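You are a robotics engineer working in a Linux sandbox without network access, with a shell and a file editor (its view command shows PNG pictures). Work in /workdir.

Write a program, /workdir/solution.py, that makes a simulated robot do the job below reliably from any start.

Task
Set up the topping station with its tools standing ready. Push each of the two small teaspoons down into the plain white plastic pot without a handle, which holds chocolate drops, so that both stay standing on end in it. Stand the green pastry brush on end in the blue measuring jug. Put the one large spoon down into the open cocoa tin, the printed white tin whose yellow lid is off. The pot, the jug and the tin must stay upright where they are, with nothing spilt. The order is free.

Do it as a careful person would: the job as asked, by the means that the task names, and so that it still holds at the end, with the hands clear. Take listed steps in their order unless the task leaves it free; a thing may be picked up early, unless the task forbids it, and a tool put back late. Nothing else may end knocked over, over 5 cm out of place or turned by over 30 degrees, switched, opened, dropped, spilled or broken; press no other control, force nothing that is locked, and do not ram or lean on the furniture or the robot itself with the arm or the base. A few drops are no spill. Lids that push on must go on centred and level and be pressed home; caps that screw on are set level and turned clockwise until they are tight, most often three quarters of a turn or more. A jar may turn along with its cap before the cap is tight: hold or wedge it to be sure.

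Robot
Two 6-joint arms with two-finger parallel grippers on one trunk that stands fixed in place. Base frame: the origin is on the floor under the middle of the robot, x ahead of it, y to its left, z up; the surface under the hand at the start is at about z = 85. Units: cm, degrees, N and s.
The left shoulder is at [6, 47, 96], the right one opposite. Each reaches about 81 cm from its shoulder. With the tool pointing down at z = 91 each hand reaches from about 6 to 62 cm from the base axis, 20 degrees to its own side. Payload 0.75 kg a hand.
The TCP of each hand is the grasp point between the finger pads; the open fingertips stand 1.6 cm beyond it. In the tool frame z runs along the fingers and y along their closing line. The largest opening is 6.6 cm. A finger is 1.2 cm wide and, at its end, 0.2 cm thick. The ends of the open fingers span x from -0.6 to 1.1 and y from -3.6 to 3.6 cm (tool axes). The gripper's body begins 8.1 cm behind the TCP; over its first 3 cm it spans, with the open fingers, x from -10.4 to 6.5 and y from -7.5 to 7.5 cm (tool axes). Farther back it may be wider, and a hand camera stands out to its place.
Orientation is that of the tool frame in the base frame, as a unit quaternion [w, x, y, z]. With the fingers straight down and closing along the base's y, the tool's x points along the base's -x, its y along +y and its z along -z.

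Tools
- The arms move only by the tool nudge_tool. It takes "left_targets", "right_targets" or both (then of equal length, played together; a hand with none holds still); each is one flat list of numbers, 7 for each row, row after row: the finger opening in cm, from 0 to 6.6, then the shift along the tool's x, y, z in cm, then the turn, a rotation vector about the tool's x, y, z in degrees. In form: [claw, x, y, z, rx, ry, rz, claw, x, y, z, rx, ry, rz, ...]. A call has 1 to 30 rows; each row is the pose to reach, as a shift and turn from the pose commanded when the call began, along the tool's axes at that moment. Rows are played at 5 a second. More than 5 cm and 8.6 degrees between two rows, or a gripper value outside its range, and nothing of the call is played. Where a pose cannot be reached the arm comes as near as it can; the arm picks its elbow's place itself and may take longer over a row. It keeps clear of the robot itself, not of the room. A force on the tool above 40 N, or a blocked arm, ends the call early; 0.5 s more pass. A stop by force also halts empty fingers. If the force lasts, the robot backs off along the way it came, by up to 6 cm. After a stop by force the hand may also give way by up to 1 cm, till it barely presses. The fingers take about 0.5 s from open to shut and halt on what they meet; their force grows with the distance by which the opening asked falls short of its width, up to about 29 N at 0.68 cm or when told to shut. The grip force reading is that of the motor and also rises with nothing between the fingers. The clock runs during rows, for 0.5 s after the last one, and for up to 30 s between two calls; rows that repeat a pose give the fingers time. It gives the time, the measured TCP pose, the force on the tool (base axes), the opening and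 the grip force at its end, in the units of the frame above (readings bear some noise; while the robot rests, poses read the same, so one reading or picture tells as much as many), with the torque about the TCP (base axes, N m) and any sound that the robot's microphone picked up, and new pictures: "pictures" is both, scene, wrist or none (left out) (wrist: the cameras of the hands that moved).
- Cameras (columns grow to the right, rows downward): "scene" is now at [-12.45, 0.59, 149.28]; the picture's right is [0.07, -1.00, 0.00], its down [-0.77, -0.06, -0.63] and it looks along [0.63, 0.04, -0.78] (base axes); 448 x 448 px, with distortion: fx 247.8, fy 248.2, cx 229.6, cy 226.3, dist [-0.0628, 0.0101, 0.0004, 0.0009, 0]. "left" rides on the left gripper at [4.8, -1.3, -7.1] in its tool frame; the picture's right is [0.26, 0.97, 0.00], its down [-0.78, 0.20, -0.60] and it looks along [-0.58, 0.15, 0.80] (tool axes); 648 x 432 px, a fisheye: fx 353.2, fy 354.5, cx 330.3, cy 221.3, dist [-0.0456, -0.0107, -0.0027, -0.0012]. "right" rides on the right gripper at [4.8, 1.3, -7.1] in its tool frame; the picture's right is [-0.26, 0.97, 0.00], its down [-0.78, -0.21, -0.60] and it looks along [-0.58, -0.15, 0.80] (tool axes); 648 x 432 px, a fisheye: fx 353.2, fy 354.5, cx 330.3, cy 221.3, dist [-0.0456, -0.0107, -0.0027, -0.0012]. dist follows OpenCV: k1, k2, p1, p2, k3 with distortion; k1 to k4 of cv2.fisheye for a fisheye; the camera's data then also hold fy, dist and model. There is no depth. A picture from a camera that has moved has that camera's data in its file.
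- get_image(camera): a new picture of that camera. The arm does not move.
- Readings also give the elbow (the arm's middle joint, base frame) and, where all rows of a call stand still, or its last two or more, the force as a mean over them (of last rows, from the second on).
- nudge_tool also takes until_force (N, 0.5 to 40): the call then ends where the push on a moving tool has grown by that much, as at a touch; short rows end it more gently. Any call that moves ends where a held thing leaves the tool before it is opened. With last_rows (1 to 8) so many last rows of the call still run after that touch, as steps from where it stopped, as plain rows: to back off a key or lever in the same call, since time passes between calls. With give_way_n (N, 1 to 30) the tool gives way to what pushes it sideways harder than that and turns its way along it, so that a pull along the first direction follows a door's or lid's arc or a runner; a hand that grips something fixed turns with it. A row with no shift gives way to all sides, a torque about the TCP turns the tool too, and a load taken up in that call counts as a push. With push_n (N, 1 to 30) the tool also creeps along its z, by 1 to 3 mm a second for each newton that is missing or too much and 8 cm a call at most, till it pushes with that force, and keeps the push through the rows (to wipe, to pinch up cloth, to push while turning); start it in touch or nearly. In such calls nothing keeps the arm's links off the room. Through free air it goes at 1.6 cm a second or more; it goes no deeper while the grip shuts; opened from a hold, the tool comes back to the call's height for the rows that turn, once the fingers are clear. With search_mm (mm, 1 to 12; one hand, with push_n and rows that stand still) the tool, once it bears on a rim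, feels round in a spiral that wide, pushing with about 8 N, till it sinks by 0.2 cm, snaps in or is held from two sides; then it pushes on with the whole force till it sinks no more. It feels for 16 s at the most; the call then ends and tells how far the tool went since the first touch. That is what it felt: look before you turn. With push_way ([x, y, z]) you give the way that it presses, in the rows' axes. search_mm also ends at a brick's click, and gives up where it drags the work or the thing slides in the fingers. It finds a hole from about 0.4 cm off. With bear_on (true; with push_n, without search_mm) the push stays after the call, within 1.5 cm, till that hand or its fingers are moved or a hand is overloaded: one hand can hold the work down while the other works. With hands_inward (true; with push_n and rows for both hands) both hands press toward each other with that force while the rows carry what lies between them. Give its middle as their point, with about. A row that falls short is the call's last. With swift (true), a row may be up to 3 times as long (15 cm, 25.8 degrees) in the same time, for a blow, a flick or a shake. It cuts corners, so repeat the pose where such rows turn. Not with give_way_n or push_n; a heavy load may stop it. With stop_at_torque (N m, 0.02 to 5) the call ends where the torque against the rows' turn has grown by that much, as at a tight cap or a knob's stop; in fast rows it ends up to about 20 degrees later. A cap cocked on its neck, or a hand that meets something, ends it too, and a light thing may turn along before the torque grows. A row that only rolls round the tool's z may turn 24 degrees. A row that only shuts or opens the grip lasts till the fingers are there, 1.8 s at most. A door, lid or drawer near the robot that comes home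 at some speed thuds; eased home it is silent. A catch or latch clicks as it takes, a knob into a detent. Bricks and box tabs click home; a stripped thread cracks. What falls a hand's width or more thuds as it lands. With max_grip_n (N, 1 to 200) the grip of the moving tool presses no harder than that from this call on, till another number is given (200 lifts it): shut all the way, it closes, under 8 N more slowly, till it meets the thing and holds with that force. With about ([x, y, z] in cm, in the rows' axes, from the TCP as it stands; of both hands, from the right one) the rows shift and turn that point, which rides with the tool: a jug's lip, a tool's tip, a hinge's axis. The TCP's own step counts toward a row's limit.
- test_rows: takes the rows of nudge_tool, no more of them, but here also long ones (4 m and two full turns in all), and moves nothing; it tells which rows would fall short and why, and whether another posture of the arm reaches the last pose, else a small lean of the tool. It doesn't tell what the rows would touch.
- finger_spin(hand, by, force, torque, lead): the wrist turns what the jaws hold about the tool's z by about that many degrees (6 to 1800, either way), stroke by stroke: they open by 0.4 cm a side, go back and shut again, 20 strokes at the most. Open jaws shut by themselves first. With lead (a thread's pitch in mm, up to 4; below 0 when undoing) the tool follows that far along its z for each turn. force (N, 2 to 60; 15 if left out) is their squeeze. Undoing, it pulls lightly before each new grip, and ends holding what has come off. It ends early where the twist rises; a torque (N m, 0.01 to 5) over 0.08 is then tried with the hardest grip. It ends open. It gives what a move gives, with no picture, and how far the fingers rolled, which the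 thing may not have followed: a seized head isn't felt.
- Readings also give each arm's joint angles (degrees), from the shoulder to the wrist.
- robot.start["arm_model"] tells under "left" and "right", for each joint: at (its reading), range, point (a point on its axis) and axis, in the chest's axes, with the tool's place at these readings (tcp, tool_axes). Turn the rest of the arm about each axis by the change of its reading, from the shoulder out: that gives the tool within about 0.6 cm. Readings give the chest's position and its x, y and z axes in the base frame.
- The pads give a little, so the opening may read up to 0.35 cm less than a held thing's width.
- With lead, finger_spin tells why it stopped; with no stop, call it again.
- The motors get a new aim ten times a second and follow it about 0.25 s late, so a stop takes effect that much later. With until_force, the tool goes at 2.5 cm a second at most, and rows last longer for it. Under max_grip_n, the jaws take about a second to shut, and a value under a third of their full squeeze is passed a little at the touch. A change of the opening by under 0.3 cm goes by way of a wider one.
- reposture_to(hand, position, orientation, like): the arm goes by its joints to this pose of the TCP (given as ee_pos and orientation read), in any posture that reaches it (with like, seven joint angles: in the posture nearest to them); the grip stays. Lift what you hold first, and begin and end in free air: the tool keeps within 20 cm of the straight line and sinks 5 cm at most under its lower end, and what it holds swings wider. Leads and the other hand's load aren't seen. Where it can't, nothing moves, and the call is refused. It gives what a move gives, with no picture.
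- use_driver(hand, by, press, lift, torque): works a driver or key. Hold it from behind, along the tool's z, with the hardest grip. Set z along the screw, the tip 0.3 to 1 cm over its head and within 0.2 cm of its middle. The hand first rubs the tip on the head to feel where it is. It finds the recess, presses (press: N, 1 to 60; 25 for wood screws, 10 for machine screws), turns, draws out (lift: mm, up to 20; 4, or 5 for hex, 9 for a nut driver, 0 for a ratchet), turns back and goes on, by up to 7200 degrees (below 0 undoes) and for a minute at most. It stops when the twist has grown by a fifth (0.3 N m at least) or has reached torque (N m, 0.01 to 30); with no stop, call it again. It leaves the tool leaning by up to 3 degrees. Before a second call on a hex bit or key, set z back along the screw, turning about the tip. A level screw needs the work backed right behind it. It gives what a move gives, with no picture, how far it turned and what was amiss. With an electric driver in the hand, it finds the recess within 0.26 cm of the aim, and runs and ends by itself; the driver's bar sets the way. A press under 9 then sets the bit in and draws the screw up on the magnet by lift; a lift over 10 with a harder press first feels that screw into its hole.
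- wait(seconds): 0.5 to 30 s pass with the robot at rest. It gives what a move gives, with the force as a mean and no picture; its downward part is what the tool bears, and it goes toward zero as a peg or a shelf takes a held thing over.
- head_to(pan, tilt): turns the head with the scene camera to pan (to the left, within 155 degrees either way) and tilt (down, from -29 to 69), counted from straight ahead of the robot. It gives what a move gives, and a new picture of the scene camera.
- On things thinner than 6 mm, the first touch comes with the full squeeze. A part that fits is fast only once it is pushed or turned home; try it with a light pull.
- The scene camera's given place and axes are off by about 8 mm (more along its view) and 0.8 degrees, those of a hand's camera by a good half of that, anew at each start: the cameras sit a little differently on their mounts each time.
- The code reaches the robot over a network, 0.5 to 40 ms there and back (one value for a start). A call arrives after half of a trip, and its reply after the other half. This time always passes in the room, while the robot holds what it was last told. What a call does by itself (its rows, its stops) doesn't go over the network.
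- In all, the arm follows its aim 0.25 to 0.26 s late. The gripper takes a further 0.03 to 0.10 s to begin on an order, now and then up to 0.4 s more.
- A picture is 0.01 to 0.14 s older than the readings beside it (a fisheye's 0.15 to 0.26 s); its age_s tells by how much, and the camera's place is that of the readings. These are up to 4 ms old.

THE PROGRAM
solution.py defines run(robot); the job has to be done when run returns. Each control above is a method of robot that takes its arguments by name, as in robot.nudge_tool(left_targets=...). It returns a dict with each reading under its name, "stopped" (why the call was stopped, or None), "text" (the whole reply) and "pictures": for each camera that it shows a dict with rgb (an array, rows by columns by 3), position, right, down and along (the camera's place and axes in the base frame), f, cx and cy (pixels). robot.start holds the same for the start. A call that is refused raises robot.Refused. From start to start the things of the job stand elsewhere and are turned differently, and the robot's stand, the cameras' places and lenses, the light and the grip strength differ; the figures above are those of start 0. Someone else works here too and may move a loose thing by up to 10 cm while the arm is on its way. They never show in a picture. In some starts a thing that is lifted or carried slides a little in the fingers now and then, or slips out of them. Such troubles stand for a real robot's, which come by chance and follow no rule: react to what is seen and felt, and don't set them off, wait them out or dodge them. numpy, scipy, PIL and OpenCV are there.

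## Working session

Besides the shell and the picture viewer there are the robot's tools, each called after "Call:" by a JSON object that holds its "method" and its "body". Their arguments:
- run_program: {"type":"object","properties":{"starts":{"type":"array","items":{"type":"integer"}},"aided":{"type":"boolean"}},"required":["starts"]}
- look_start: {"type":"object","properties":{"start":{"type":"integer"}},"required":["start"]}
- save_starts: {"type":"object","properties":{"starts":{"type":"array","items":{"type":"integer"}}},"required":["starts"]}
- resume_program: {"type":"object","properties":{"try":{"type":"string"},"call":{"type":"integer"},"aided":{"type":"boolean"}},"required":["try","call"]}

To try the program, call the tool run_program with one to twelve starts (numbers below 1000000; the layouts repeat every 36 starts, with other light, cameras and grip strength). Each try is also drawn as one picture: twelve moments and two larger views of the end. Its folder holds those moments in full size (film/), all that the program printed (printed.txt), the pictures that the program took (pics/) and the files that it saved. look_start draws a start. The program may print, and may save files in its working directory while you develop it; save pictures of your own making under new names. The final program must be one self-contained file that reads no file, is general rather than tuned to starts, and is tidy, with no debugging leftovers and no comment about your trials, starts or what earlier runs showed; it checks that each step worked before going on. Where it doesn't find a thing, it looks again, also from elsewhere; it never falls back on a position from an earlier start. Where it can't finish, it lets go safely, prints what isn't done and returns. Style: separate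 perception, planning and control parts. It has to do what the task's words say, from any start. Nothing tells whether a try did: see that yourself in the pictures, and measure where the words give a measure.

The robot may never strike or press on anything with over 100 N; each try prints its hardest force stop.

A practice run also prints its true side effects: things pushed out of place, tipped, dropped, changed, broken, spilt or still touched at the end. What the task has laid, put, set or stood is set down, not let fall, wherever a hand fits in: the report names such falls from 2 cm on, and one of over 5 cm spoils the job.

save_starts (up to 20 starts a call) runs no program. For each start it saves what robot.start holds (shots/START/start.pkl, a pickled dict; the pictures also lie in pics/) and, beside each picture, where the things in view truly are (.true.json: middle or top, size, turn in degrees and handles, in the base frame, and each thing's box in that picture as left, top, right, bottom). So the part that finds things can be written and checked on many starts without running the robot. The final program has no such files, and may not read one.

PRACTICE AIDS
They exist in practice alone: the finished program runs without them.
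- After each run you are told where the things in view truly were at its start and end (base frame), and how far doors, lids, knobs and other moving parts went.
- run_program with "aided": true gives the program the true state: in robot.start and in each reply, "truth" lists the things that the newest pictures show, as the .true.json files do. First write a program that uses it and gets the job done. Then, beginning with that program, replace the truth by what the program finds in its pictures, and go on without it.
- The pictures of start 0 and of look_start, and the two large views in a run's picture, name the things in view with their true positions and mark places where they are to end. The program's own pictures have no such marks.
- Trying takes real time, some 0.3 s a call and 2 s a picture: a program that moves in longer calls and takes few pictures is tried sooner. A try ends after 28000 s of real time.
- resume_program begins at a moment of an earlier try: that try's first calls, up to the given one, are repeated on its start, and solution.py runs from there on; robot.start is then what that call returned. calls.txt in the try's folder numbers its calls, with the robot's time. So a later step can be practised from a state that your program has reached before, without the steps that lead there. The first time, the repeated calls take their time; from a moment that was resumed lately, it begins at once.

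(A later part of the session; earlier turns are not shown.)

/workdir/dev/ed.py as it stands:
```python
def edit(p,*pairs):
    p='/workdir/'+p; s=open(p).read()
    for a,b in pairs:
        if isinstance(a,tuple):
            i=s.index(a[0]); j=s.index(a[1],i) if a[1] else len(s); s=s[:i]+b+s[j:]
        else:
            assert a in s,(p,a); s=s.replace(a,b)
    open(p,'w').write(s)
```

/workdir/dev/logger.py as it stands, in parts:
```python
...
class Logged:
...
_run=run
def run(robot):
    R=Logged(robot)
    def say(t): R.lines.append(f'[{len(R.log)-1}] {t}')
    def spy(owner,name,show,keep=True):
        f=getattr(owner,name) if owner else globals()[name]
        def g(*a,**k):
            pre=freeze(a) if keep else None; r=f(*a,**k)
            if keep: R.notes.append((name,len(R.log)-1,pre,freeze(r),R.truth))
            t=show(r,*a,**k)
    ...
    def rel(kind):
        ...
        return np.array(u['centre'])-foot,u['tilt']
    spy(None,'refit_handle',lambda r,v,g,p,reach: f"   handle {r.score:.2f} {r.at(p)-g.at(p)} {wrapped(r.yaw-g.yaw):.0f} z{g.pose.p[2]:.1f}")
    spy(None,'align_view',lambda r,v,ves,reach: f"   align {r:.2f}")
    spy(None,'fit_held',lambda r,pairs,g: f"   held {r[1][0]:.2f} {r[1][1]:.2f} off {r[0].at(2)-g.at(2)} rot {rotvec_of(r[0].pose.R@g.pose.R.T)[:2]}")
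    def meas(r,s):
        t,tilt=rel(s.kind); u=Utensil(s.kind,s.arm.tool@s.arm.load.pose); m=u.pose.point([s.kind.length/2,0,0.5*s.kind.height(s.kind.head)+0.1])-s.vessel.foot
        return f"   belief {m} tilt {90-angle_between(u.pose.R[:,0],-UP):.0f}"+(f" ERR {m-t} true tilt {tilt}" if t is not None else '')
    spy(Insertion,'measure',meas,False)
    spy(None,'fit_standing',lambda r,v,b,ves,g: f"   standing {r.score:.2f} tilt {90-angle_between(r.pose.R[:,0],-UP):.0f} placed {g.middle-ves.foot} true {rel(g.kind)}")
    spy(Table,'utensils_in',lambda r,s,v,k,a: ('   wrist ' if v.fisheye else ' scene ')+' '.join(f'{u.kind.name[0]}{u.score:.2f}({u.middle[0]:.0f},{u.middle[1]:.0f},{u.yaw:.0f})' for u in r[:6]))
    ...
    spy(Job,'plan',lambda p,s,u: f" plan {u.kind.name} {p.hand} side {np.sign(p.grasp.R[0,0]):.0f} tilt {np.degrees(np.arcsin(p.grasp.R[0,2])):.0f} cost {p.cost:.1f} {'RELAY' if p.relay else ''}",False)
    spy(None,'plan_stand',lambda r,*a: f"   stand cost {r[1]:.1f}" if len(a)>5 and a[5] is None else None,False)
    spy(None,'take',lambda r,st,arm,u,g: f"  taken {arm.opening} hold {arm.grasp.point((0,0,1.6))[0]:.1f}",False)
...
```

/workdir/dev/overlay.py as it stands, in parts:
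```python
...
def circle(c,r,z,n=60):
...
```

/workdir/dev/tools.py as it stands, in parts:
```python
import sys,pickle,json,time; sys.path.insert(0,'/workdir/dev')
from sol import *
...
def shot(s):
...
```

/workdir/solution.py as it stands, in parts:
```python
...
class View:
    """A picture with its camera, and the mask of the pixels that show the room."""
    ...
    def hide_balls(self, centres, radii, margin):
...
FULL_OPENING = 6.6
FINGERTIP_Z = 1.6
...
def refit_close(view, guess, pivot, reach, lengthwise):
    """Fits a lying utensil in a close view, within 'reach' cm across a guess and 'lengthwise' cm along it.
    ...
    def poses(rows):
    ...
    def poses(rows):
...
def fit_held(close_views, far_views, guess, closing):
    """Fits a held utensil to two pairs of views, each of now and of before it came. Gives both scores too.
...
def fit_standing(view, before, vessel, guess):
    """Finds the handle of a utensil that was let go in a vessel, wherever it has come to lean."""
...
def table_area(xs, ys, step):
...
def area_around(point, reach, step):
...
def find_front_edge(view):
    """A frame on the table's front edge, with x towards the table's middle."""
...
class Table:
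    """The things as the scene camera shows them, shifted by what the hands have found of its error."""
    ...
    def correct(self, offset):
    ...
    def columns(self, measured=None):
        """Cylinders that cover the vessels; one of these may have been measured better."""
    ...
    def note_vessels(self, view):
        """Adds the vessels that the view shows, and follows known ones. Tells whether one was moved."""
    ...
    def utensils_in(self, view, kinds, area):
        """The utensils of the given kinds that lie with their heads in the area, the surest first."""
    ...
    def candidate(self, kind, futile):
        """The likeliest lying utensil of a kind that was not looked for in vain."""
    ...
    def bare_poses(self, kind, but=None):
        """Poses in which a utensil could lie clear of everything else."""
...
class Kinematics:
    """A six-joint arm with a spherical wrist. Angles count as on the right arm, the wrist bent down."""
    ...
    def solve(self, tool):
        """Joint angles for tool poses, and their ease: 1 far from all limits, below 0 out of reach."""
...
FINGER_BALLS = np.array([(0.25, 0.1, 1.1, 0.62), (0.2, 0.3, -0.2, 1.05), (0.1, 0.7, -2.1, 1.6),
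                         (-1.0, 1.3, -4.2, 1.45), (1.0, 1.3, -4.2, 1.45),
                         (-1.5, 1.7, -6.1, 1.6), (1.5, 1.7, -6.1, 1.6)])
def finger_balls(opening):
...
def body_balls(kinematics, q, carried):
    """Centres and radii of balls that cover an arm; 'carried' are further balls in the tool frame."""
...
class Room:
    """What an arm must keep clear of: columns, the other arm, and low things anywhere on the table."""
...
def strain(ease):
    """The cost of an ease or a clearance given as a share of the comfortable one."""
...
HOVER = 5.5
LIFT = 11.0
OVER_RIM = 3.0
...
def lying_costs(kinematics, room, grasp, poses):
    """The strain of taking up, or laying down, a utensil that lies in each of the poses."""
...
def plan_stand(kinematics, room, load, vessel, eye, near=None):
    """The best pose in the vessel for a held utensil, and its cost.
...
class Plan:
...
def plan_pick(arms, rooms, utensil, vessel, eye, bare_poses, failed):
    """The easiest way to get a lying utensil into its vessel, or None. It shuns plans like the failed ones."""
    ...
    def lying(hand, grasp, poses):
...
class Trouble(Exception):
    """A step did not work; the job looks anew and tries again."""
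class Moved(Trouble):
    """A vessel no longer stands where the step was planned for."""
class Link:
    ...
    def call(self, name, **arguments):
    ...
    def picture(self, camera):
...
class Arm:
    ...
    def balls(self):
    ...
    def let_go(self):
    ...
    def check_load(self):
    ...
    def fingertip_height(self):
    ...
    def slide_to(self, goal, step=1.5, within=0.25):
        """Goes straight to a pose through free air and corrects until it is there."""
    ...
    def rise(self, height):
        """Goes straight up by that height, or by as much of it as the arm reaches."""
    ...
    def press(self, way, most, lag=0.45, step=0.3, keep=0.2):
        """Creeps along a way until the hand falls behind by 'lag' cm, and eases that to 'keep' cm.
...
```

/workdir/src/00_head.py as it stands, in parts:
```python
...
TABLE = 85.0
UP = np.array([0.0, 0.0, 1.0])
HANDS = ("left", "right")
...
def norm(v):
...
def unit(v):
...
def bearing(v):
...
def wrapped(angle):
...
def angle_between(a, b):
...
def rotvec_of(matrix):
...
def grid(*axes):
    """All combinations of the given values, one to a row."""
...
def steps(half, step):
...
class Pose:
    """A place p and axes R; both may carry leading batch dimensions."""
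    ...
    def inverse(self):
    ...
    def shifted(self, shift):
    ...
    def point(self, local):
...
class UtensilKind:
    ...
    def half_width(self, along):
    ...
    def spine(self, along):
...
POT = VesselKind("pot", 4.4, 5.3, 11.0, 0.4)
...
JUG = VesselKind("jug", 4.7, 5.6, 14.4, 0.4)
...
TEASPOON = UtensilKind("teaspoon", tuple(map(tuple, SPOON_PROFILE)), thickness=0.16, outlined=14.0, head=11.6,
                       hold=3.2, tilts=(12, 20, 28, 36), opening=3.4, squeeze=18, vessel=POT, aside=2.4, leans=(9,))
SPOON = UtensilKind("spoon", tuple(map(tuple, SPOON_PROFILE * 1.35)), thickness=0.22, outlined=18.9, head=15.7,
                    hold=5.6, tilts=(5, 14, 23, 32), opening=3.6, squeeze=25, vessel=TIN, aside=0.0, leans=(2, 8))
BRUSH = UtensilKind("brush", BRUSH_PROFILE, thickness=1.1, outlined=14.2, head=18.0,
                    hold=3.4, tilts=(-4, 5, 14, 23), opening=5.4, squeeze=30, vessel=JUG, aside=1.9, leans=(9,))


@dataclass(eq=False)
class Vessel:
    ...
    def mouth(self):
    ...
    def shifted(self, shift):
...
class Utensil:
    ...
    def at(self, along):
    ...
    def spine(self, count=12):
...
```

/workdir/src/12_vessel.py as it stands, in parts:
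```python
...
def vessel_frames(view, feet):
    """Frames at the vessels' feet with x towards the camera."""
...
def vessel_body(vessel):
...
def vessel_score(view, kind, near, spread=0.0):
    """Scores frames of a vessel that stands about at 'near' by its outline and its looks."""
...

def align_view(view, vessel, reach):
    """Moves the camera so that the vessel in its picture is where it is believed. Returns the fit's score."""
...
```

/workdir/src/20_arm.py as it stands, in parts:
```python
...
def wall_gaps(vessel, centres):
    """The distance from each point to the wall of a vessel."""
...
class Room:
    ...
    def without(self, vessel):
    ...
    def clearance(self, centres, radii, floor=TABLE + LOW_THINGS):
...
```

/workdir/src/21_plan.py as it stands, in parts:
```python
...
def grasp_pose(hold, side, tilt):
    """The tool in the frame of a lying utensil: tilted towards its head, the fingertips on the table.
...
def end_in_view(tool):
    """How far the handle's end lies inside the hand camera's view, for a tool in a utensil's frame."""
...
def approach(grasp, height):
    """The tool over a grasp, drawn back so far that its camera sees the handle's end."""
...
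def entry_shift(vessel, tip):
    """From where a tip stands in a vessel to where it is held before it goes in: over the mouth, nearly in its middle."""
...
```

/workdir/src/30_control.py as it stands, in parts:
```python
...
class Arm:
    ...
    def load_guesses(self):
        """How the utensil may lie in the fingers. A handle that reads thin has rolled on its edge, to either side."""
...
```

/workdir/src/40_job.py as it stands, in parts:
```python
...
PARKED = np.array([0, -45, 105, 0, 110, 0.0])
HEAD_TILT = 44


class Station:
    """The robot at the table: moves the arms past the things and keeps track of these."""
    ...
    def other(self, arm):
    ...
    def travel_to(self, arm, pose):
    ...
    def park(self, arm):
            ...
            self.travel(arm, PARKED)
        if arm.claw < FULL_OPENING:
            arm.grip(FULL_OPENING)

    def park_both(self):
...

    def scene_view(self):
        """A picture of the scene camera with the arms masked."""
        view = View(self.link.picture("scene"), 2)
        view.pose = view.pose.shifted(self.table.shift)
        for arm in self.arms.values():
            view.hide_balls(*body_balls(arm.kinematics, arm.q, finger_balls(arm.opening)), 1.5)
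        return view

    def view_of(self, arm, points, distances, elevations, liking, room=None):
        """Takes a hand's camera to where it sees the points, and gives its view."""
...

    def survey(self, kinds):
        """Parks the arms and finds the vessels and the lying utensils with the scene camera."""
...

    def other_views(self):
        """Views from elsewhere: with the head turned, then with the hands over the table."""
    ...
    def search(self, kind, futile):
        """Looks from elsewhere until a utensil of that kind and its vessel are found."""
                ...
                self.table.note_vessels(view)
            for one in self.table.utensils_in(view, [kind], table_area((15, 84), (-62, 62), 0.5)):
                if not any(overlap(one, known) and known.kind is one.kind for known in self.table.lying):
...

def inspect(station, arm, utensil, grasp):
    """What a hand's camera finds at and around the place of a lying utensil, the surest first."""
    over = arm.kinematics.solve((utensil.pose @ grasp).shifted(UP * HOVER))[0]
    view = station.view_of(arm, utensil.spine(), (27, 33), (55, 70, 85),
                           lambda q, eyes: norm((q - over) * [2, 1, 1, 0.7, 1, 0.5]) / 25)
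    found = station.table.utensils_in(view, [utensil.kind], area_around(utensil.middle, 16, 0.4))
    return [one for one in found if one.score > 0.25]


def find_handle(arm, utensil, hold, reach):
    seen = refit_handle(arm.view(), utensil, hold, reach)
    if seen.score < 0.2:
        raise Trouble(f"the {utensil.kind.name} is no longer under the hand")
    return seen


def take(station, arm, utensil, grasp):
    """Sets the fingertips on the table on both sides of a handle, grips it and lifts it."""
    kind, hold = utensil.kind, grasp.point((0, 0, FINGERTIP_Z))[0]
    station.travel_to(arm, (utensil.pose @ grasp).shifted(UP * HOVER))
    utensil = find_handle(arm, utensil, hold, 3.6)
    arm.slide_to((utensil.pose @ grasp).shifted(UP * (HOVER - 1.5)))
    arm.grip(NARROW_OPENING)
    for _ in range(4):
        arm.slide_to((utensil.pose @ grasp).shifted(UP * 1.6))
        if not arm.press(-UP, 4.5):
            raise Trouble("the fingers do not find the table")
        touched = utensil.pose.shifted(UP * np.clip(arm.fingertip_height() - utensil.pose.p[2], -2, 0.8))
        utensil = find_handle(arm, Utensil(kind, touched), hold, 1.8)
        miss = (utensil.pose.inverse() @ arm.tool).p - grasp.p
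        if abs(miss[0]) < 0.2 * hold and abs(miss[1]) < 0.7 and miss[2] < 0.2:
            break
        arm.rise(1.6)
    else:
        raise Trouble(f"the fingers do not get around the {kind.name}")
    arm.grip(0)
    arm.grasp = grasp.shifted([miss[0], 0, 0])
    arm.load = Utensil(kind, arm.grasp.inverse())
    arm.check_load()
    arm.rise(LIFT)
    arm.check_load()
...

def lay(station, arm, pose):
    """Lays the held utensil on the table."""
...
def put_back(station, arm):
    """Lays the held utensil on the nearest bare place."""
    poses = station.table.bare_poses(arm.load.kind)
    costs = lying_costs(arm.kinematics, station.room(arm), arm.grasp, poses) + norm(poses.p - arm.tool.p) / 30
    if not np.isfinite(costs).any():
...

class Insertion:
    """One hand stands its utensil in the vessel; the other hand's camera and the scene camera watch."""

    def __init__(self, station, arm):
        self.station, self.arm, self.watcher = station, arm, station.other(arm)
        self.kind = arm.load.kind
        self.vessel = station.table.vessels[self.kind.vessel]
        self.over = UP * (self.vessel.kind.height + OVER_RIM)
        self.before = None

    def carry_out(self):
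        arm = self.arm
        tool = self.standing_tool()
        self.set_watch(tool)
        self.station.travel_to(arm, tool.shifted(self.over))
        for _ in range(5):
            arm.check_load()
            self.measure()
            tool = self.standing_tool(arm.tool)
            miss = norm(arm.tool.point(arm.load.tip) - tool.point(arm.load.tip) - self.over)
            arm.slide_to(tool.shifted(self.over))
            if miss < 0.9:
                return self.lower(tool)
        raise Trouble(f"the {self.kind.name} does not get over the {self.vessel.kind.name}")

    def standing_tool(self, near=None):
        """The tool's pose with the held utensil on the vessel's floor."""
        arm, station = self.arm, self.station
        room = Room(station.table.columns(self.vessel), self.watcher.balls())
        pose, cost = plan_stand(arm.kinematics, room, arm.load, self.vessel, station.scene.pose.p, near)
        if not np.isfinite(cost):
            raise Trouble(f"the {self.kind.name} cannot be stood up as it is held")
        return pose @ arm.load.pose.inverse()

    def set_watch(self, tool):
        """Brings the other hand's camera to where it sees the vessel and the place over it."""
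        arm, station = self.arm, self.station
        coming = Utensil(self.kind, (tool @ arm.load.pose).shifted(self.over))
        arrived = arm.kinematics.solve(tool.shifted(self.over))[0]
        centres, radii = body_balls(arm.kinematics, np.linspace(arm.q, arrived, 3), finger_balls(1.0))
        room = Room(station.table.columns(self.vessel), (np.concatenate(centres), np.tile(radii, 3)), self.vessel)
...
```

```bash
cd /workdir; cat > /tmp/e.py <<'EOF'
import sys; sys.path.insert(0,'/workdir/dev')
from ed import edit
edit('src/40_job.py',
('''        if arm.claw < FULL_OPENING:
            arm.grip''','''        if arm.claw < FULL_OPENING and not arm.load:
            arm.grip'''),
(('    def scene_view(self):','    def view_of('),'''    def scene_view(self):
        """A picture of the scene camera with the arms masked."""
        view = View(self.link.picture("scene"), 2)
        view.pose = view.pose.shifted(self.table.shift)
        for arm in self.arms.values():
            view.hide_balls(*body_balls(arm.kinematics, arm.q, finger_balls(arm.opening)), 1.5)
        return view

'''),
(('    def survey(self, kinds):','    def other_views'),'''    def survey(self):
        """Parks the arms and finds the vessels and the lying utensils with the scene camera."""
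        self.park_both()
        self.scene = self.scene_view()
        for arm in self.arms.values():
            self.scene.hide_balls(*arm.balls(), 1.5)
        if self.table.edge is None:
            self.table.edge = find_front_edge(self.scene)
        self.table.note_vessels(self.scene)
        self.table.lying = self.table.utensils_in(self.scene, UTENSILS, WHOLE_TABLE)

'''),
('self.table.utensils_in(view, [kind], table_area((15, 84), (-62, 62), 0.5))','self.table.utensils_in(view, [kind], WHOLE_TABLE)'),
('HEAD_TILT = 44\n','HEAD_TILT = 44\nWHOLE_TABLE = table_area((15, 84), (-62, 62), 0.5)\n'),
(('def inspect(','def lay('),'''def inspect(station, arm, utensil, grasp):
    """The utensils of the same kind that a hand's camera finds at and around the place of a lying one."""
    over = arm.kinematics.solve(utensil.pose @ approach(grasp, HOVER))[0]
    view = station.view_of(arm, utensil.spine(), (27, 33), (55, 70, 85),
                           lambda q, eyes: norm((q - over) * [2, 1, 1, 0.7, 1, 0.5]) / 25)
    found = station.table.utensils_in(view, [utensil.kind], area_around(utensil.middle, 16, 0.4))
    return [one for one in found if one.kind is utensil.kind and one.score > 0.25]


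def find_handle(arm, utensil, hold, reach):
    """Where a lying utensil is, by a look from close above it."""
    lengthwise = reach * (end_in_view(utensil.pose.inverse() @ arm.tool) > -1.2)
    seen = refit_close(arm.view(), utensil, hold, reach, lengthwise)
    if seen.score < 0.18:
        raise Trouble(f"the {utensil.kind.name} is no longer under the hand")
    return seen


def straddle(station, arm, utensil, grasp):
    """Sets the fingertips on the table on both sides of a handle. Gives the utensil as it is found there."""
    kind, hold = utensil.kind, grasp.point((0, 0, FINGERTIP_Z))[0]
    station.travel_to(arm, utensil.pose @ approach(grasp, HOVER))
    utensil = find_handle(arm, utensil, hold, 3.6)
    arm.slide_to(utensil.pose @ approach(grasp, LOW))
    arm.grip(kind.opening)
    utensil = find_handle(arm, utensil, hold, 2.0)
    room = kind.opening / 2 - kind.half_width(hold) - 0.55
    for height, patience in ((1.6, 1), (1.2, 1), (1.2, 2)):
        arm.slide_to((utensil.pose @ grasp).shifted(UP * height))
        if not arm.press(-UP, 4.5):
            raise Trouble("the fingers do not find the table")
        touched = utensil.shifted(UP * np.clip(arm.fingertip_height() - utensil.pose.p[2], -2, 0.8))
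        utensil = find_handle(arm, touched, hold, 1.6)
        miss = (utensil.pose.inverse() @ arm.tool).p - grasp.p
        if abs(miss[0]) < 0.18 * hold * patience and abs(miss[1]) < min(room, 0.7) and miss[2] < 0.2:
            return utensil
        arm.rise(1.4)
    raise Trouble(f"the fingers do not get around the {kind.name}")


def take(station, arm, utensil, grasp):
    """Takes a lying utensil up. Tells where its middle was found."""
    utensil = straddle(station, arm, utensil, grasp)
    along = (utensil.pose.inverse() @ arm.tool).p[0] - grasp.p[0]
    arm.grip(0, max_grip_n=utensil.kind.squeeze)
    arm.grasp = grasp.shifted([along, 0, 0])
    arm.load = Utensil(utensil.kind, arm.grasp.inverse())
    for height in (2, LIFT - 2):
        arm.check_load()
        arm.rise(height)
    arm.check_load()
    arm.load = arm.load_guesses()[0]
    return utensil.middle


'''),
('lying_costs(arm.kinematics, station.room(arm), arm.grasp, poses) + norm(poses.p - arm.tool.p) / 30','lying_costs(arm.kinematics, station.room(arm), arm.load.kind, arm.grasp, poses)\n    costs += norm(poses.p - arm.tool.p) / 30'),
(('class Insertion:',None),'''class Insertion:
    """One hand stands its utensil in the vessel; the other hand's camera and the scene camera watch."""

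    def __init__(self, station, arm):
        self.station, self.arm, self.watcher = station, arm, station.other(arm)
        self.kind = arm.load.kind
        self.vessel = station.table.vessels[self.kind.vessel]
        self.error = np.zeros(3)    # where the cameras see the hand, less where it is read
        self.before = None          # the watching hand's view before the utensil came
        self.sureness = 0.0         # how well the vessel showed in it

    def carry_out(self):
        """Tells whether the utensil was seen standing afterwards."""
        arm = self.arm
        tool, entry = self.aim()
        self.set_watch(entry)
        self.station.travel_to(arm, entry)
        for _ in range(5):
            arm.check_load()
            self.measure()
            tool, entry = self.aim(arm.tool)
            miss = norm(arm.tool.point(arm.load.tip) - entry.point(arm.load.tip))
            swing = norm(rotvec_of(arm.tool.R.T @ entry.R))
            arm.slide_to(entry)
            if miss < 1.2 and swing < 8:
                self.lower(tool)
                return self.leave()
        raise Trouble(f"the {self.kind.name} does not get over the {self.vessel.kind.name}")

    def aim(self, near=None):
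        """The tool's poses with the held utensil on the vessel's floor, and over its mouth."""
        arm, station = self.arm, self.station
        room, vessel = Room(station.table.columns(-self.error), self.watcher.balls()), self.vessel.shifted(-self.error)
        pose, cost = plan_stand(arm.kinematics, room, arm.load, vessel, station.scene.pose.p, near)
        if not np.isfinite(cost):
            raise Trouble(f"the {self.kind.name} cannot be stood up as it is held")
        tool = pose @ arm.load.pose.inverse()
        return tool, tool.shifted(entry_shift(vessel, tool.point(arm.load.tip)))

    def set_watch(self, entry):
        """Brings the other hand's camera to where it sees the vessel and, from the side, the coming utensil."""
        arm, station = self.arm, self.station
        coming = Utensil(self.kind, entry @ arm.load.pose)
        arrived = arm.kinematics.solve(entry)[0]
        centres, radii = body_balls(arm.kinematics, np.linspace(arm.q, arrived, 3), finger_balls(1.0))
        room = Room(station.table.columns(), (np.concatenate(centres), np.tile(radii, 3)), self.vessel)
        scene_ray = coming.tip - station.scene.pose.p

        def liking(q, eyes):
            crossing = 90 - np.abs(90 - angle_between(coming.tip - eyes, scene_ray))
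            sideways = unit((coming.tip - eyes) * [1, 1, 0]) @ entry.R[:, 1]
            return 2 * strain((crossing - 15) / 50) + 2.5 * (1 - sideways ** 2)

        points = np.concatenate([vessel_body(self.vessel)[1::4], [self.vessel.foot] * 3, coming.spine()[2:]])
        self.before = station.view_of(self.watcher, points, (36, 43, 51, 60), (12, 24, 36, 48), liking, room)
        self.sureness = align_view(self.before, self.vessel, 7)
        if self.sureness < 0.25:
            raise Moved(f"the {self.vessel.kind.name} is not seen from the side")

    def watch(self):
        view = self.watcher.view()
        view.pose = self.before.pose
        return view

    def measure(self):
        """Measures the held utensil against the vessel: how it lies in the fingers, and where these truly are."""
        arm, station = self.arm, self.station
        close, far = self.watch(), station.scene_view()
        if station.table.note_vessels(far) or vessel_sureness(close, self.vessel) < 0.55 * self.sureness:
            raise Moved("a vessel was moved")
        hand = arm.tool.shifted(self.error)
        guesses = [Utensil(self.kind, hand @ load.pose) for load in arm.load_guesses()]
        seen, scores = max((fit_held((close, self.before), (far, station.scene), guess, hand.R[:, 1])
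                            for guess in guesses), key=lambda fit: sum(fit[1]))
        if scores[0] < 0.2 or scores[1] < 0.1:
            raise Trouble(f"the {self.kind.name} is not seen in the hand")
        grip = np.interp(0.0, *self.grip_line(guesses[0], hand))
        self.error = self.error + seen.at(grip) - guesses[0].at(grip)
        arm.load = Utensil(self.kind, arm.tool.shifted(self.error).inverse() @ seen.pose)

    def lower(self, tool):
        """Takes the utensil in and pushes it down to the vessel's floor."""
        arm = self.arm
        if arm.press(-UP, OVER_RIM + 2, lag=0.9, step=1.0):
            raise Trouble(f"the {self.kind.name} has met the rim")
        arm.slide_to(tool.shifted(UP * 2.4), step=0.8)
        arm.press(-UP, 4.5, lag=0.6)
        if arm.tool.p[2] > tool.p[2] + 2:
            raise Trouble(f"the {self.kind.name} does not go down")

    def leave(self):
        """Lets go and lifts the hand away. Tells whether the utensil is then seen standing."""
        arm, table = self.arm, self.station.table
        placed = Utensil(self.kind, arm.tool.shifted(self.error) @ arm.load.pose)
        arm.let_go()
        table.vessels[self.vessel.kind].holds += (placed.shifted(-self.vessel.foot),)
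        arm.rise(LIFT)
        view = self.watch()
        view.hide_balls(*arm.balls(), 1.0)
        standing = fit_standing(view, self.before, self.vessel, placed)
        table.correct(table.shift - self.error, 4)
        return standing.score > 0.15


# ======================================================================================
# The job
# ======================================================================================

class Job:
    ROUNDS = 20

    def __init__(self, robot):
        self.station = Station(robot)
        self.table = self.station.table
        self.todo = [TEASPOON, TEASPOON, SPOON, BRUSH]
        self.failed = {kind: [] for kind in self.todo}      # the plans that did not work
        self.setbacks = dict.fromkeys(self.todo, 0)
        self.futile = []                                    # places where a hand's camera found nothing
        self.unsure = []

    def carry_out(self):
        station = self.station
        station.link.call("head_to", pan=0, tilt=HEAD_TILT)
        for _ in range(self.ROUNDS):
            if not self.todo:
                break
            kind = min(self.todo, key=lambda kind: self.setbacks[kind] // 2)
            try:
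                self.clear_hands()
                station.survey()
                self.advance(kind)
            except Trouble as trouble:
                print(f"{kind.name}: {trouble}")
                self.setbacks[kind] += 1
        self.finish()

    def plan(self, utensil):
        station, kind = self.station, utensil.kind
        plan = plan_pick({hand: arm.kinematics for hand, arm in station.arms.items()},
                         {hand: Room(self.table.columns(), body_balls(station.other(arm).kinematics, PARKED, FINGER_BALLS))
                          for hand, arm in station.arms.items()},
                         utensil, self.table.vessels[kind.vessel], station.scene.pose.p,
                         self.table.bare_poses(kind), self.failed[kind])
        if plan is None:
            raise Trouble("no hand gets at it")
        return plan

    def choose(self, kind):
        """The utensil of that kind to take next. It is struck from the table's list."""
        table = self.table
        if kind.vessel not in table.vessels or not table.candidate(kind, self.futile):
            self.station.search(kind, self.futile)
        utensil = table.candidate(kind, self.futile)
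        if kind.vessel not in table.vessels or not utensil:
            self.futile = []
            raise Trouble("it or its vessel is not found")
        table.lying.remove(utensil)
        return utensil

    def pick(self, utensil):
        """Looks at a utensil with the hand that is to take it, and takes it. Gives the plan that was followed."""
        station, table = self.station, self.table
        listed = utensil.middle - table.shift

        def learn(middle, weight):
            if norm(middle - table.shift - listed) < 4.5:
                table.correct(middle - listed, weight)

        plan = self.plan(utensil)
        for _ in range(3):
            arm = station.arms[plan.hand]
            station.park(station.other(arm))
            found = inspect(station, arm, utensil, plan.grasp)
            if not found:
                self.futile.append(utensil)
                raise Trouble("it is not where it seemed to be")
            seen = min(found, key=lambda one: norm(one.middle - utensil.middle))
            still = norm(seen.middle - utensil.middle) < 5 and abs(wrapped(seen.yaw - utensil.yaw)) < 10
            if still:
                learn(seen.middle, 1)
            utensil, plan = seen, self.plan(seen)
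            if still and plan.hand == arm.hand:
                break
        self.failed[utensil.kind].append(plan)
        arm = station.arms[plan.hand]
        station.park(station.other(arm))
        learn(take(station, arm, utensil, plan.grasp), 3)
        return plan

    def advance(self, kind):
        """Gets one utensil into its vessel, or to a place from where that can be done."""
        station = self.station
        plan = self.pick(self.choose(kind))
        arm = station.arms[plan.hand]
        if plan.relay:
            lay(station, arm, plan.relay)
            self.failed[kind] = []
            return
        for _ in range(3):
            try:
                if not Insertion(station, arm).carry_out():
                    self.unsure.append(kind)
                self.todo.remove(kind)
                self.failed[kind] = []
                return
            except Moved:
                arm.rise(4)
                station.survey()
        raise Trouble("the vessels do not stand still")

    def clear_hands(self):
        """Lifts the hands away from the things, and lays down what they hold."""
        for arm in sorted(self.station.arms.values(), key=lambda arm: arm.load is not None):
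            if arm.load:
                arm.check_load()
                arm.rise(max(TABLE + 19 - arm.tool.point(arm.load.tip)[2], 1))
                put_back(self.station, arm)
            elif arm.claw == 0:
                arm.let_go()
            if arm.tool.p[2] < TABLE + 17:
                arm.rise(TABLE + 19 - arm.tool.p[2])
            self.station.park(arm)

    def finish(self):
        for _ in range(3):
            try:
                self.clear_hands()
                break
            except Trouble as trouble:
                print(f"clearing the hands: {trouble}")
        for kind in self.todo:
            print(f"Not done: a {kind.name} is not in the {kind.vessel.name}.")
        for kind in self.unsure:
            print(f"Not confirmed: a {kind.name} was let go in the {kind.vessel.name}, but not seen standing.")
        if not self.todo and not self.unsure:
            print("The topping station is set up.")


def run(robot):
    Job(robot).carry_out()
'''),
('''        grip = np.interp(0.0, *self.grip_line(guesses[0], hand))
        self.error = self.error + seen.at(grip) - guesses[0].at(grip)
''','''        self.error = self.error + seen.at(self.kind.hold) - guesses[0].at(self.kind.hold)
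'''))
edit('src/00_head.py',('''vessel=JUG, aside=1.9, leans=(9,))
''','''vessel=JUG, aside=1.9, leans=(9,))
UTENSILS = (TEASPOON, SPOON, BRUSH)
'''))
edit('src/12_vessel.py',('''def align_view(''','''def vessel_sureness(view, vessel):
    """How well a view shows the vessel where it is believed, if the camera may have swayed a little."""
    score = vessel_score(view, vessel.kind, vessel.foot)
    return score(vessel_frames(view, vessel.foot + grid(*[steps(0.3, 0.15)] * 3))).max()


def align_view('''))
edit('dev/logger.py',
(("    spy(None,'refit_handle'","    def meas("),'''    spy(None,'refit_close',lambda r,v,g,p,reach,lw: f"   handle {r.score:.2f} {g.pose.inverse().point(r.at(p))[:2]-[p,0]} {wrapped(r.yaw-g.yaw):.0f} z{g.pose.p[2]:.1f}"+('' if lw else ' frozen'))
    spy(None,'align_view',lambda r,v,ves,reach: f"   align {r:.2f}")
    spy(None,'vessel_sureness',lambda r,v,ves: f"   sure {r:.2f}",False)
    spy(None,'fit_held',lambda r,c,f,g,cl: f"   held {r[1][0]:.2f} {r[1][1]:.2f} off {r[0].at(g.kind.hold)-g.at(g.kind.hold)} rot {rotvec_of(r[0].pose.R@g.pose.R.T)[:2]}")
'''),
("u=Utensil(s.kind,s.arm.tool@s.arm.load.pose); m=u.pose.point([s.kind.length/2,0,0.5*s.kind.height(s.kind.head)+0.1])","u=Utensil(s.kind,s.arm.tool.shifted(s.error)@s.arm.load.pose); m=u.pose.point([s.kind.length/2,0,0.5*s.kind.height(s.kind.head)+0.15+0.13*(s.kind is BRUSH)])"),
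("tilt {90-angle_between(u.pose.R[:,0],-UP):.0f}\"+","tilt {angle_between(u.pose.R[:,2],UP):.0f}\"+"),
("tilt {90-angle_between(r.pose.R[:,0],-UP):.0f} placed","lean {angle_between(r.pose.R[:,0],-UP):.0f} placed"),
("    spy(None,'plan_stand',","    spy(Insertion,'lower',lambda r,s,t: f\"   lowered {s.arm.tool.p-t.p} open {s.arm.opening} error {s.error}\",False)\n    spy(None,'plan_stand',"),
("def run(robot):\n","Job.ROUNDS=9\ndef run(robot):\n"))
EOF
python /tmp/e.py; dev/build.sh dev/logger.py; python -m pyflakes solution.py 2>/dev/null | head; cat > dev/t_plan.py <<'EOF'
from tools import *
for s in map(int,sys.argv[1:]):
    st,U,V=shot(s); K={h:Kinematics(st['arm_model'][h],np.array(st['chest position'])) for h in HANDS}
    T=Table(); T.vessels=V; T.lying=list(U); T.edge=Pose(np.array([24,0,85.]),np.eye(3)); eye=np.array(st['pictures']['scene']['position'])
    out=f'{s:2d}'; t0=time.time()
    for u in sorted(U,key=lambda u:u.kind.length):
        T.lying.remove(u)
        rooms={h:Room(T.columns(),body_balls(K[o],PARKED,finger_balls(6.6))) for h,o in zip(HANDS,HANDS[::-1])}
        p=plan_pick(K,rooms,u,V[u.kind.vessel],eye,T.bare_poses(u.kind),[])
        if p is None: out+=f' | {u.kind.name[0]} NONE'; continue
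        tilt=np.degrees(np.arcsin(p.grasp.R[0,2])*1); side=int(np.sign(p.grasp.R[0,0]))
        out+=f' | {u.kind.name[0]} {p.hand[0]}{side:+d} t{tilt:3.0f} c{p.cost:4.1f} '+('RELAY' if p.relay else '')
        if not p.relay:
            v=V[u.kind.vessel]; pose,c=plan_stand(K[p.hand],rooms[p.hand],Utensil(u.kind,p.grasp.inverse()),v,eye); v.holds+=(Utensil(u.kind,pose.shifted(-v.foot)),); out+=f's{c:4.1f}'
    print(out,f'{time.time()-t0:.1f}s',flush=True)
EOF
cd dev; OMP_NUM_THREADS=1 timeout 550 python t_plan.py $(seq 0 35)
```

```text
 0 | t r+1 t 20 c 6.7 s 6.5 | t r+1 t 20 c 7.8 s 7.6 | s l+1 t 23 c 0.2 s 0.0 | b r-1 t 14 c 0.1 s 0.0 5.5s
 1 | t l+1 t  0 c 8.1 RELAY | t r-1 t 28 c 4.3 s 4.0 | s l+1 t 23 c 0.2 s 0.0 | b r-1 t 14 c 0.1 s 0.0 3.4s
 2 | t l-1 t-22 c14.0 RELAY | t r-1 t-22 c 9.8 RELAY | s l+1 t 23 c 0.2 s 0.0 | b r-1 t 14 c 0.3 s 0.2 4.0s
 3 | t r+1 t  0 c11.3 RELAY | t r+1 t-22 c11.7 RELAY | s l-1 t 23 c 1.8 s 1.4 | b r+1 t -4 c 2.2 s 0.7 3.4s
 4 | t l+1 t  0 c12.7 RELAY | t l+1 t 28 c 4.5 s 4.3 | s l+1 t 23 c 0.2 s 0.0 | b r+1 t -4 c 2.6 s 0.7 1.6s
 5 | t l+1 t 36 c 8.1 s 5.5 | t l+1 t 20 c 8.2 s 8.0 | s l+1 t 23 c 0.2 s 0.0 | b r+1 t -4 c 1.1 s 0.7 4.3s
 6 | t r+1 t  0 c11.4 RELAY | t l+1 t  0 c11.4 RELAY | s l+1 t 23 c 0.2 s 0.0 | b r-1 t 14 c 0.1 s 0.0 2.8s
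 7 | t r-1 t 36 c 1.7 s 1.0 | t r+1 t 20 c 6.1 s 5.5 | s l+1 t 14 c 3.8 s 1.6 | b r-1 t 14 c 0.3 s 0.2 2.8s
 8 | t l-1 t 28 c 9.3 s 7.6 | t l+1 t 20 c 6.7 s 6.5 | s l+1 t 23 c 0.2 s 0.0 | b r-1 t 23 c 3.7 s 3.4 3.9s
 9 | t l+1 t 36 c 8.1 s 6.7 | t l+1 t 20 c 5.7 s 5.5 | s l+1 t 23 c 0.2 s 0.0 | b r+1 t -4 c 1.6 s 1.6 3.3s
10 | t r+1 t-22 c11.1 RELAY | t r+1 t 36 c 6.9 s 6.6 | s l+1 t 14 c 3.9 s 0.5 | b r+1 t  5 c 0.7 s 0.7 3.2s
11 | t l-1 t 36 c 2.1 s 1.7 | t l+1 t 28 c 5.5 s 5.2 | s l+1 t 23 c 1.0 s 0.0 | b l+1 t-22 c 4.5 RELAY 4.7s
12 | t r+1 t-22 c 9.5 RELAY | t l+1 t 20 c 6.4 s 6.2 | s l+1 t  0 c 4.3 RELAY | b r+1 t  5 c 0.7 s 0.7 4.0s
13 | t r+1 t-22 c 5.4 RELAY | t r-1 t 36 c 1.3 s 1.0 | s r-1 t 32 c 6.2 s 5.9 | b r-1 t 14 c 0.4 s 0.3 4.2s
14 | t l+1 t 36 c 4.1 s 3.5 | t l+1 t 28 c 4.8 s 4.5 | s l+1 t-22 c 4.4 RELAY | b r-1 t  5 c 0.6 s 0.6 2.4s
15 | t NONE | t r+1 t 36 c 7.1 s 5.4 | s l+1 t 23 c 0.2 s 0.0 | b r-1 t 14 c 0.3 s 0.2 2.4s
16 | t r+1 t 36 c 6.1 s 5.7 | t r-1 t-22 c 9.3 RELAY | s l+1 t 23 c 0.2 s 0.0 | b r+1 t -4 c 0.7 s 0.7 2.0s
17 | t r+1 t 36 c 7.0 s 5.4 | t r+1 t 20 c 8.4 s 8.2 | s l+1 t 23 c 0.2 s 0.0 | b r-1 t 14 c 0.1 s 0.0 3.0s
18 | t l+1 t 28 c 7.6 s 4.7 | t l+1 t 20 c 5.8 s 5.6 | s l+1 t 23 c 0.3 s 0.0 | b r-1 t 14 c 0.1 s 0.0 2.7s
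19 | t r-1 t 36 c 1.3 s 1.0 | t r+1 t  0 c 8.1 RELAY | s r+1 t 23 c 1.5 s 1.1 | b r-1 t 14 c 0.1 s 0.0 2.4s
20 | t r-1 t 28 c 8.1 s 7.0 | t r+1 t 20 c 6.5 s 6.3 | s l+1 t 14 c 0.7 s 0.5 | b r-1 t 14 c 0.1 s 0.0 4.4s
21 | t r-1 t 36 c 2.0 s 1.7 | t r+1 t  0 c 9.0 RELAY | s l+1 t 23 c 0.2 s 0.0 | b r-1 t 14 c 0.2 s 0.0 1.9s
22 | t r+1 t-22 c 5.5 RELAY | t l-1 t  0 c 5.2 RELAY | s l+1 t 23 c 0.2 s 0.0 | b r-1 t-22 c 4.3 RELAY 5.1s
23 | t r+1 t-22 c 9.3 RELAY | t l+1 t  0 c 8.2 RELAY | s l+1 t 23 c 0.2 s 0.0 | b r+1 t 23 c 0.2 s 0.0 4.8s
24 | t r+1 t 36 c 1.5 s 1.2 | t r+1 t  0 c 8.4 RELAY | s l+1 t 23 c 0.2 s 0.0 | b r-1 t 14 c 0.3 s 0.2 3.1s
25 | t l+1 t 20 c 7.1 s 6.0 | t l+1 t 20 c 7.0 s 6.8 | s l+1 t 23 c 0.2 s 0.0 | b r+1 t -4 c 0.7 s 0.7 2.8s
26 | t r+1 t 28 c 5.2 s 4.8 | t r+1 t 20 c 5.3 s 5.1 | s l+1 t 14 c 4.1 s 3.5 | b r-1 t 14 c 0.1 s 0.0 4.8s
27 | t l-1 t 28 c 4.4 s 4.1 | t l+1 t 28 c 6.4 s 6.1 | s l+1 t 14 c 0.7 s 0.5 | b r-1 t 14 c 0.1 s 0.0 3.6s
28 | t r+1 t  0 c10.0 RELAY | t l+1 t-22 c10.5 RELAY | s l+1 t-22 c 4.4 RELAY | b r-1 t 14 c 0.4 s 0.2 3.8s
29 | t r+1 t 28 c 6.2 s 6.0 | t r+1 t 28 c 7.0 s 6.2 | s l+1 t 14 c 4.9 s 4.3 | b r-1 t 14 c 0.3 s 0.2 4.7s
30 | t r+1 t 36 c 6.6 s 6.2 | t l-1 t-22 c13.3 RELAY | s l+1 t 23 c 0.5 s 0.3 | b r+1 t -4 c 1.2 s 0.7 2.6s
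31 | t NONE | t r-1 t 28 c 4.4 s 3.7 | s l+1 t 23 c 0.2 s 0.0 | b r-1 t 14 c 0.1 s 0.0 1.8s
32 | t r-1 t 28 c 5.9 s 5.5 | t r+1 t 28 c 5.6 s 5.3 | s l+1 t 23 c 0.2 s 0.0 | b r-1 t 14 c 0.3 s 0.1 6.2s
33 | t r+1 t  0 c 8.6 RELAY | t r+1 t 28 c 5.0 s 4.7 | s l+1 t 23 c 0.4 s 0.1 | b r-1 t 14 c 0.1 s 0.0 2.3s
34 | t l+1 t 36 c 6.1 s 5.8 | t l+1 t 20 c10.5 s 9.1 | s l+1 t 23 c 0.3 s 0.0 | b r+1 t -4 c 0.8 s 0.7 4.9s
35 | t r+1 t 28 c 5.1 s 4.8 | t l+1 t 28 c 4.9 s 4.6 | s l+1 t 23 c 0.2 s 0.0 | b r-1 t 14 c 0.3 s 0.2 3.4s
```

```bash
cd /workdir/dev; cat > t7.py <<'EOF'
from tools import *
for s in map(int,sys.argv[1:]):
    st,U,V=shot(s); K={h:Kinematics(st['arm_model'][h],np.array(st['chest position'])) for h in HANDS}
    T=Table(); T.vessels=V; eye=np.array(st['pictures']['scene']['position']); v=V[POT]
    rooms={h:Room(T.columns(),body_balls(K[o],PARKED,finger_balls(6.6))) for h,o in zip(HANDS,HANDS[::-1])}
    print(s,{k.name:x.foot[:2].round() for k,x in V.items()})
    for h in HANDS:
      for side in (1,-1):
        out=f'  {h[0]}{side:+d}'
        for tilt in (20,28,36,44):
            load=Utensil(TEASPOON,grasp_pose(3.2,side,tilt).inverse())
            pose,c=plan_stand(K[h],rooms[h],load,v,eye)
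            if not np.isfinite(c): out+=' |'+' '*30; continue
            tool=pose@load.pose.inverse(); sh=entry_shift(v,pose.point(TEASPOON.spine(14)))
            q,e=K[h].solve(tool.shifted(sh*np.linspace(0,1,4)[:,None])); cen,r=body_balls(K[h],q,finger_balls(2.3))
            g=(wall_gaps(v,cen)-r).min(0); lean=bearing(-pose.R[:,0])-bearing(tool.R[:,2])
            out+=f' | {c:4.1f} e{e.min():.1f} t{g.min():4.1f}b{g.argmin():2d} a{rooms[h].without(v).clearance(cen,r).min():3.0f} l{wrapped(lean):4.0f}'
        print(out)
EOF
OMP_NUM_THREADS=1 timeout 550 python t7.py 0 2 6 15 17 31
```

```text
0 {'pot': array([63., -5.]), 'jug': array([ 49., -26.]), 'tin': array([48., 23.])}
  l+1 |                               |                               |                               |                              
  l-1 |                               |                               |                               |                              
  r+1 |  6.5 e0.5 t-0.2b 9 a  1 l  76 |  7.3 e0.1 t-0.1b 7 a  3 l  77 |  6.9 e0.5 t-0.1b 7 a  2 l 180 |  6.2 e0.5 t-0.1b 0 a  2 l-180
  r-1 |                               |  8.1 e0.2 t-0.1b 0 a  1 l  77 |                               |  7.7 e0.5 t-0.1b 0 a  1 l 180
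2 {'pot': array([61.,  4.]), 'jug': array([ 63., -28.]), 'tin': array([50., 28.])}
  l+1 |  5.6 e0.6 t-0.2b 2 a  2 l -76 |  7.0 e0.1 t-0.1b 0 a  3 l -77 |  5.4 e1.0 t-0.1b 0 a  2 l-180 |  6.2 e0.5 t-0.1b 0 a  3 l-180
  l-1 |                               |  7.8 e0.2 t-0.1b 7 a  1 l -77 |                               |  7.4 e0.7 t-0.1b 7 a  1 l-180
  r+1 |                               |                               |  8.0 e0.2 t-0.1b 7 a  2 l-180 |                              
  r-1 |                               |                               |                               |                              
6 {'pot': array([66., -4.]), 'jug': array([ 48., -28.]), 'tin': array([46., 21.])}
  l+1 |                               |                               |                               |                              
  l-1 |                               |                               |                               |                              
  r+1 |                               |                               |  7.3 e0.5 t-0.1b 7 a  2 l 180 |  7.7 e0.2 t-0.1b 7 a  3 l-180
  r-1 |                               |                               |                               |  9.6 e0.2 t-0.1b 0 a  1 l 180
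15 {'pot': array([63., -6.]), 'jug': array([ 66., -30.]), 'tin': array([62., 17.])}
  l+1 |                               |                               |                               |                              
  l-1 |                               |                               |                               |                              
  r+1 |  5.9 e0.5 t-0.2b 9 a  2 l  76 |  7.0 e0.1 t-0.1b 7 a  3 l  77 |  5.4 e1.0 t-0.1b 7 a  1 l-180 |  6.1 e0.6 t-0.1b 0 a  3 l-180
  r-1 |                               |  7.8 e0.2 t-0.1b 0 a  1 l  77 |                               |  7.0 e0.6 t-0.1b 0 a  1 l-180
17 {'pot': array([ 69., -16.]), 'jug': array([ 48., -45.]), 'tin': array([55.,  5.])}
  l+1 |                               |                               |                               |                              
  l-1 |                               |                               |                               |                              
  r+1 |  5.6 e0.6 t-0.2b 9 a  2 l  76 |  7.0 e0.1 t-0.1b 7 a  3 l  77 |  5.4 e1.0 t-0.1b 7 a  2 l-180 |  6.3 e0.5 t-0.1b 7 a  3 l-180
  r-1 |                               |  7.8 e0.2 t-0.1b 0 a  1 l  77 |                               |  6.8 e0.6 t-0.1b 7 a  1 l-180
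31 {'pot': array([ 59., -12.]), 'jug': array([ 54., -31.]), 'tin': array([47., 16.])}
  l+1 |                               |                               |                               |                              
  l-1 |                               |                               |                               |                              
  r+1 |  4.9 e1.0 t-0.2b 9 a  1 l  76 |  3.9 e1.0 t-0.1b 7 a  2 l  77 |  1.7 e0.6 t 0.5b22 a  5 l   0 |  5.3 e0.3 t-0.0b 7 a  5 l  80
  r-1 |                               |  3.7 e0.7 t 0.5b 0 a  2 l  -0 |  2.2 e0.5 t 0.6b 0 a  4 l   0 |  4.7 e0.5 t-0.0b 0 a  4 l  80
```

```bash
cd /workdir/dev; cat > /tmp/t.py <<'EOF'
import json,numpy as np,cv2
im=np.full((620,900,3),255,np.uint8); H={}
def px(x,y): return int(450-y*5.5),int(620-(x-10)*6.0)
for s in range(36):
    T={}
    for c in('scene','left','right'):
        for t in json.load(open(f'/workdir/shots/{s}/pics/000_{c}.true.json'))['things']: T[(t['name'],tuple(t['centre']))]=t
    pot=[t for t in T.values() if 'drop pot' in t['name']][0]['centre']
    for t in T.values():
        n=t['name']; c=np.array(t['centre'])-[pot[0]-63,pot[1]+5,0]; H.setdefault(n,[]).append(t['size'])
        if n in('teaspoon','spoon','chocolate drop pot'): continue
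        col={'cocoa tin':(0,160,0),'measuring jug':(255,0,0)}.get(n,(0,0,255) if t['size'][2]>3 else (180,180,180))
        cv2.circle(im,px(*c[:2]),int(min(t['size'][:2])*2.8),col,1)
cv2.circle(im,px(63,-5),29,(0,0,0),2)
cv2.imwrite('m.png',im)
for n,v in H.items(): print(n,len(v),np.max(v,0))
EOF
rm -f m.png; python /tmp/t.py
```

```text
teaspoon 72 [14.   2.9  1.4]
chocolate drop pot 36 [11.  10.7 11. ]
pastry brush 39 [21.   3.8  1.1]
measuring jug 36 [17.3 12.  14.5]
spoon 36 [18.9  3.9  1.8]
cocoa tin 36 [ 7.8  7.8 12.6]
shallow steel basin 4 [26.5 26.5  5.4]
tapered steel bowl 9 [20.8 20.8  6.1]
```

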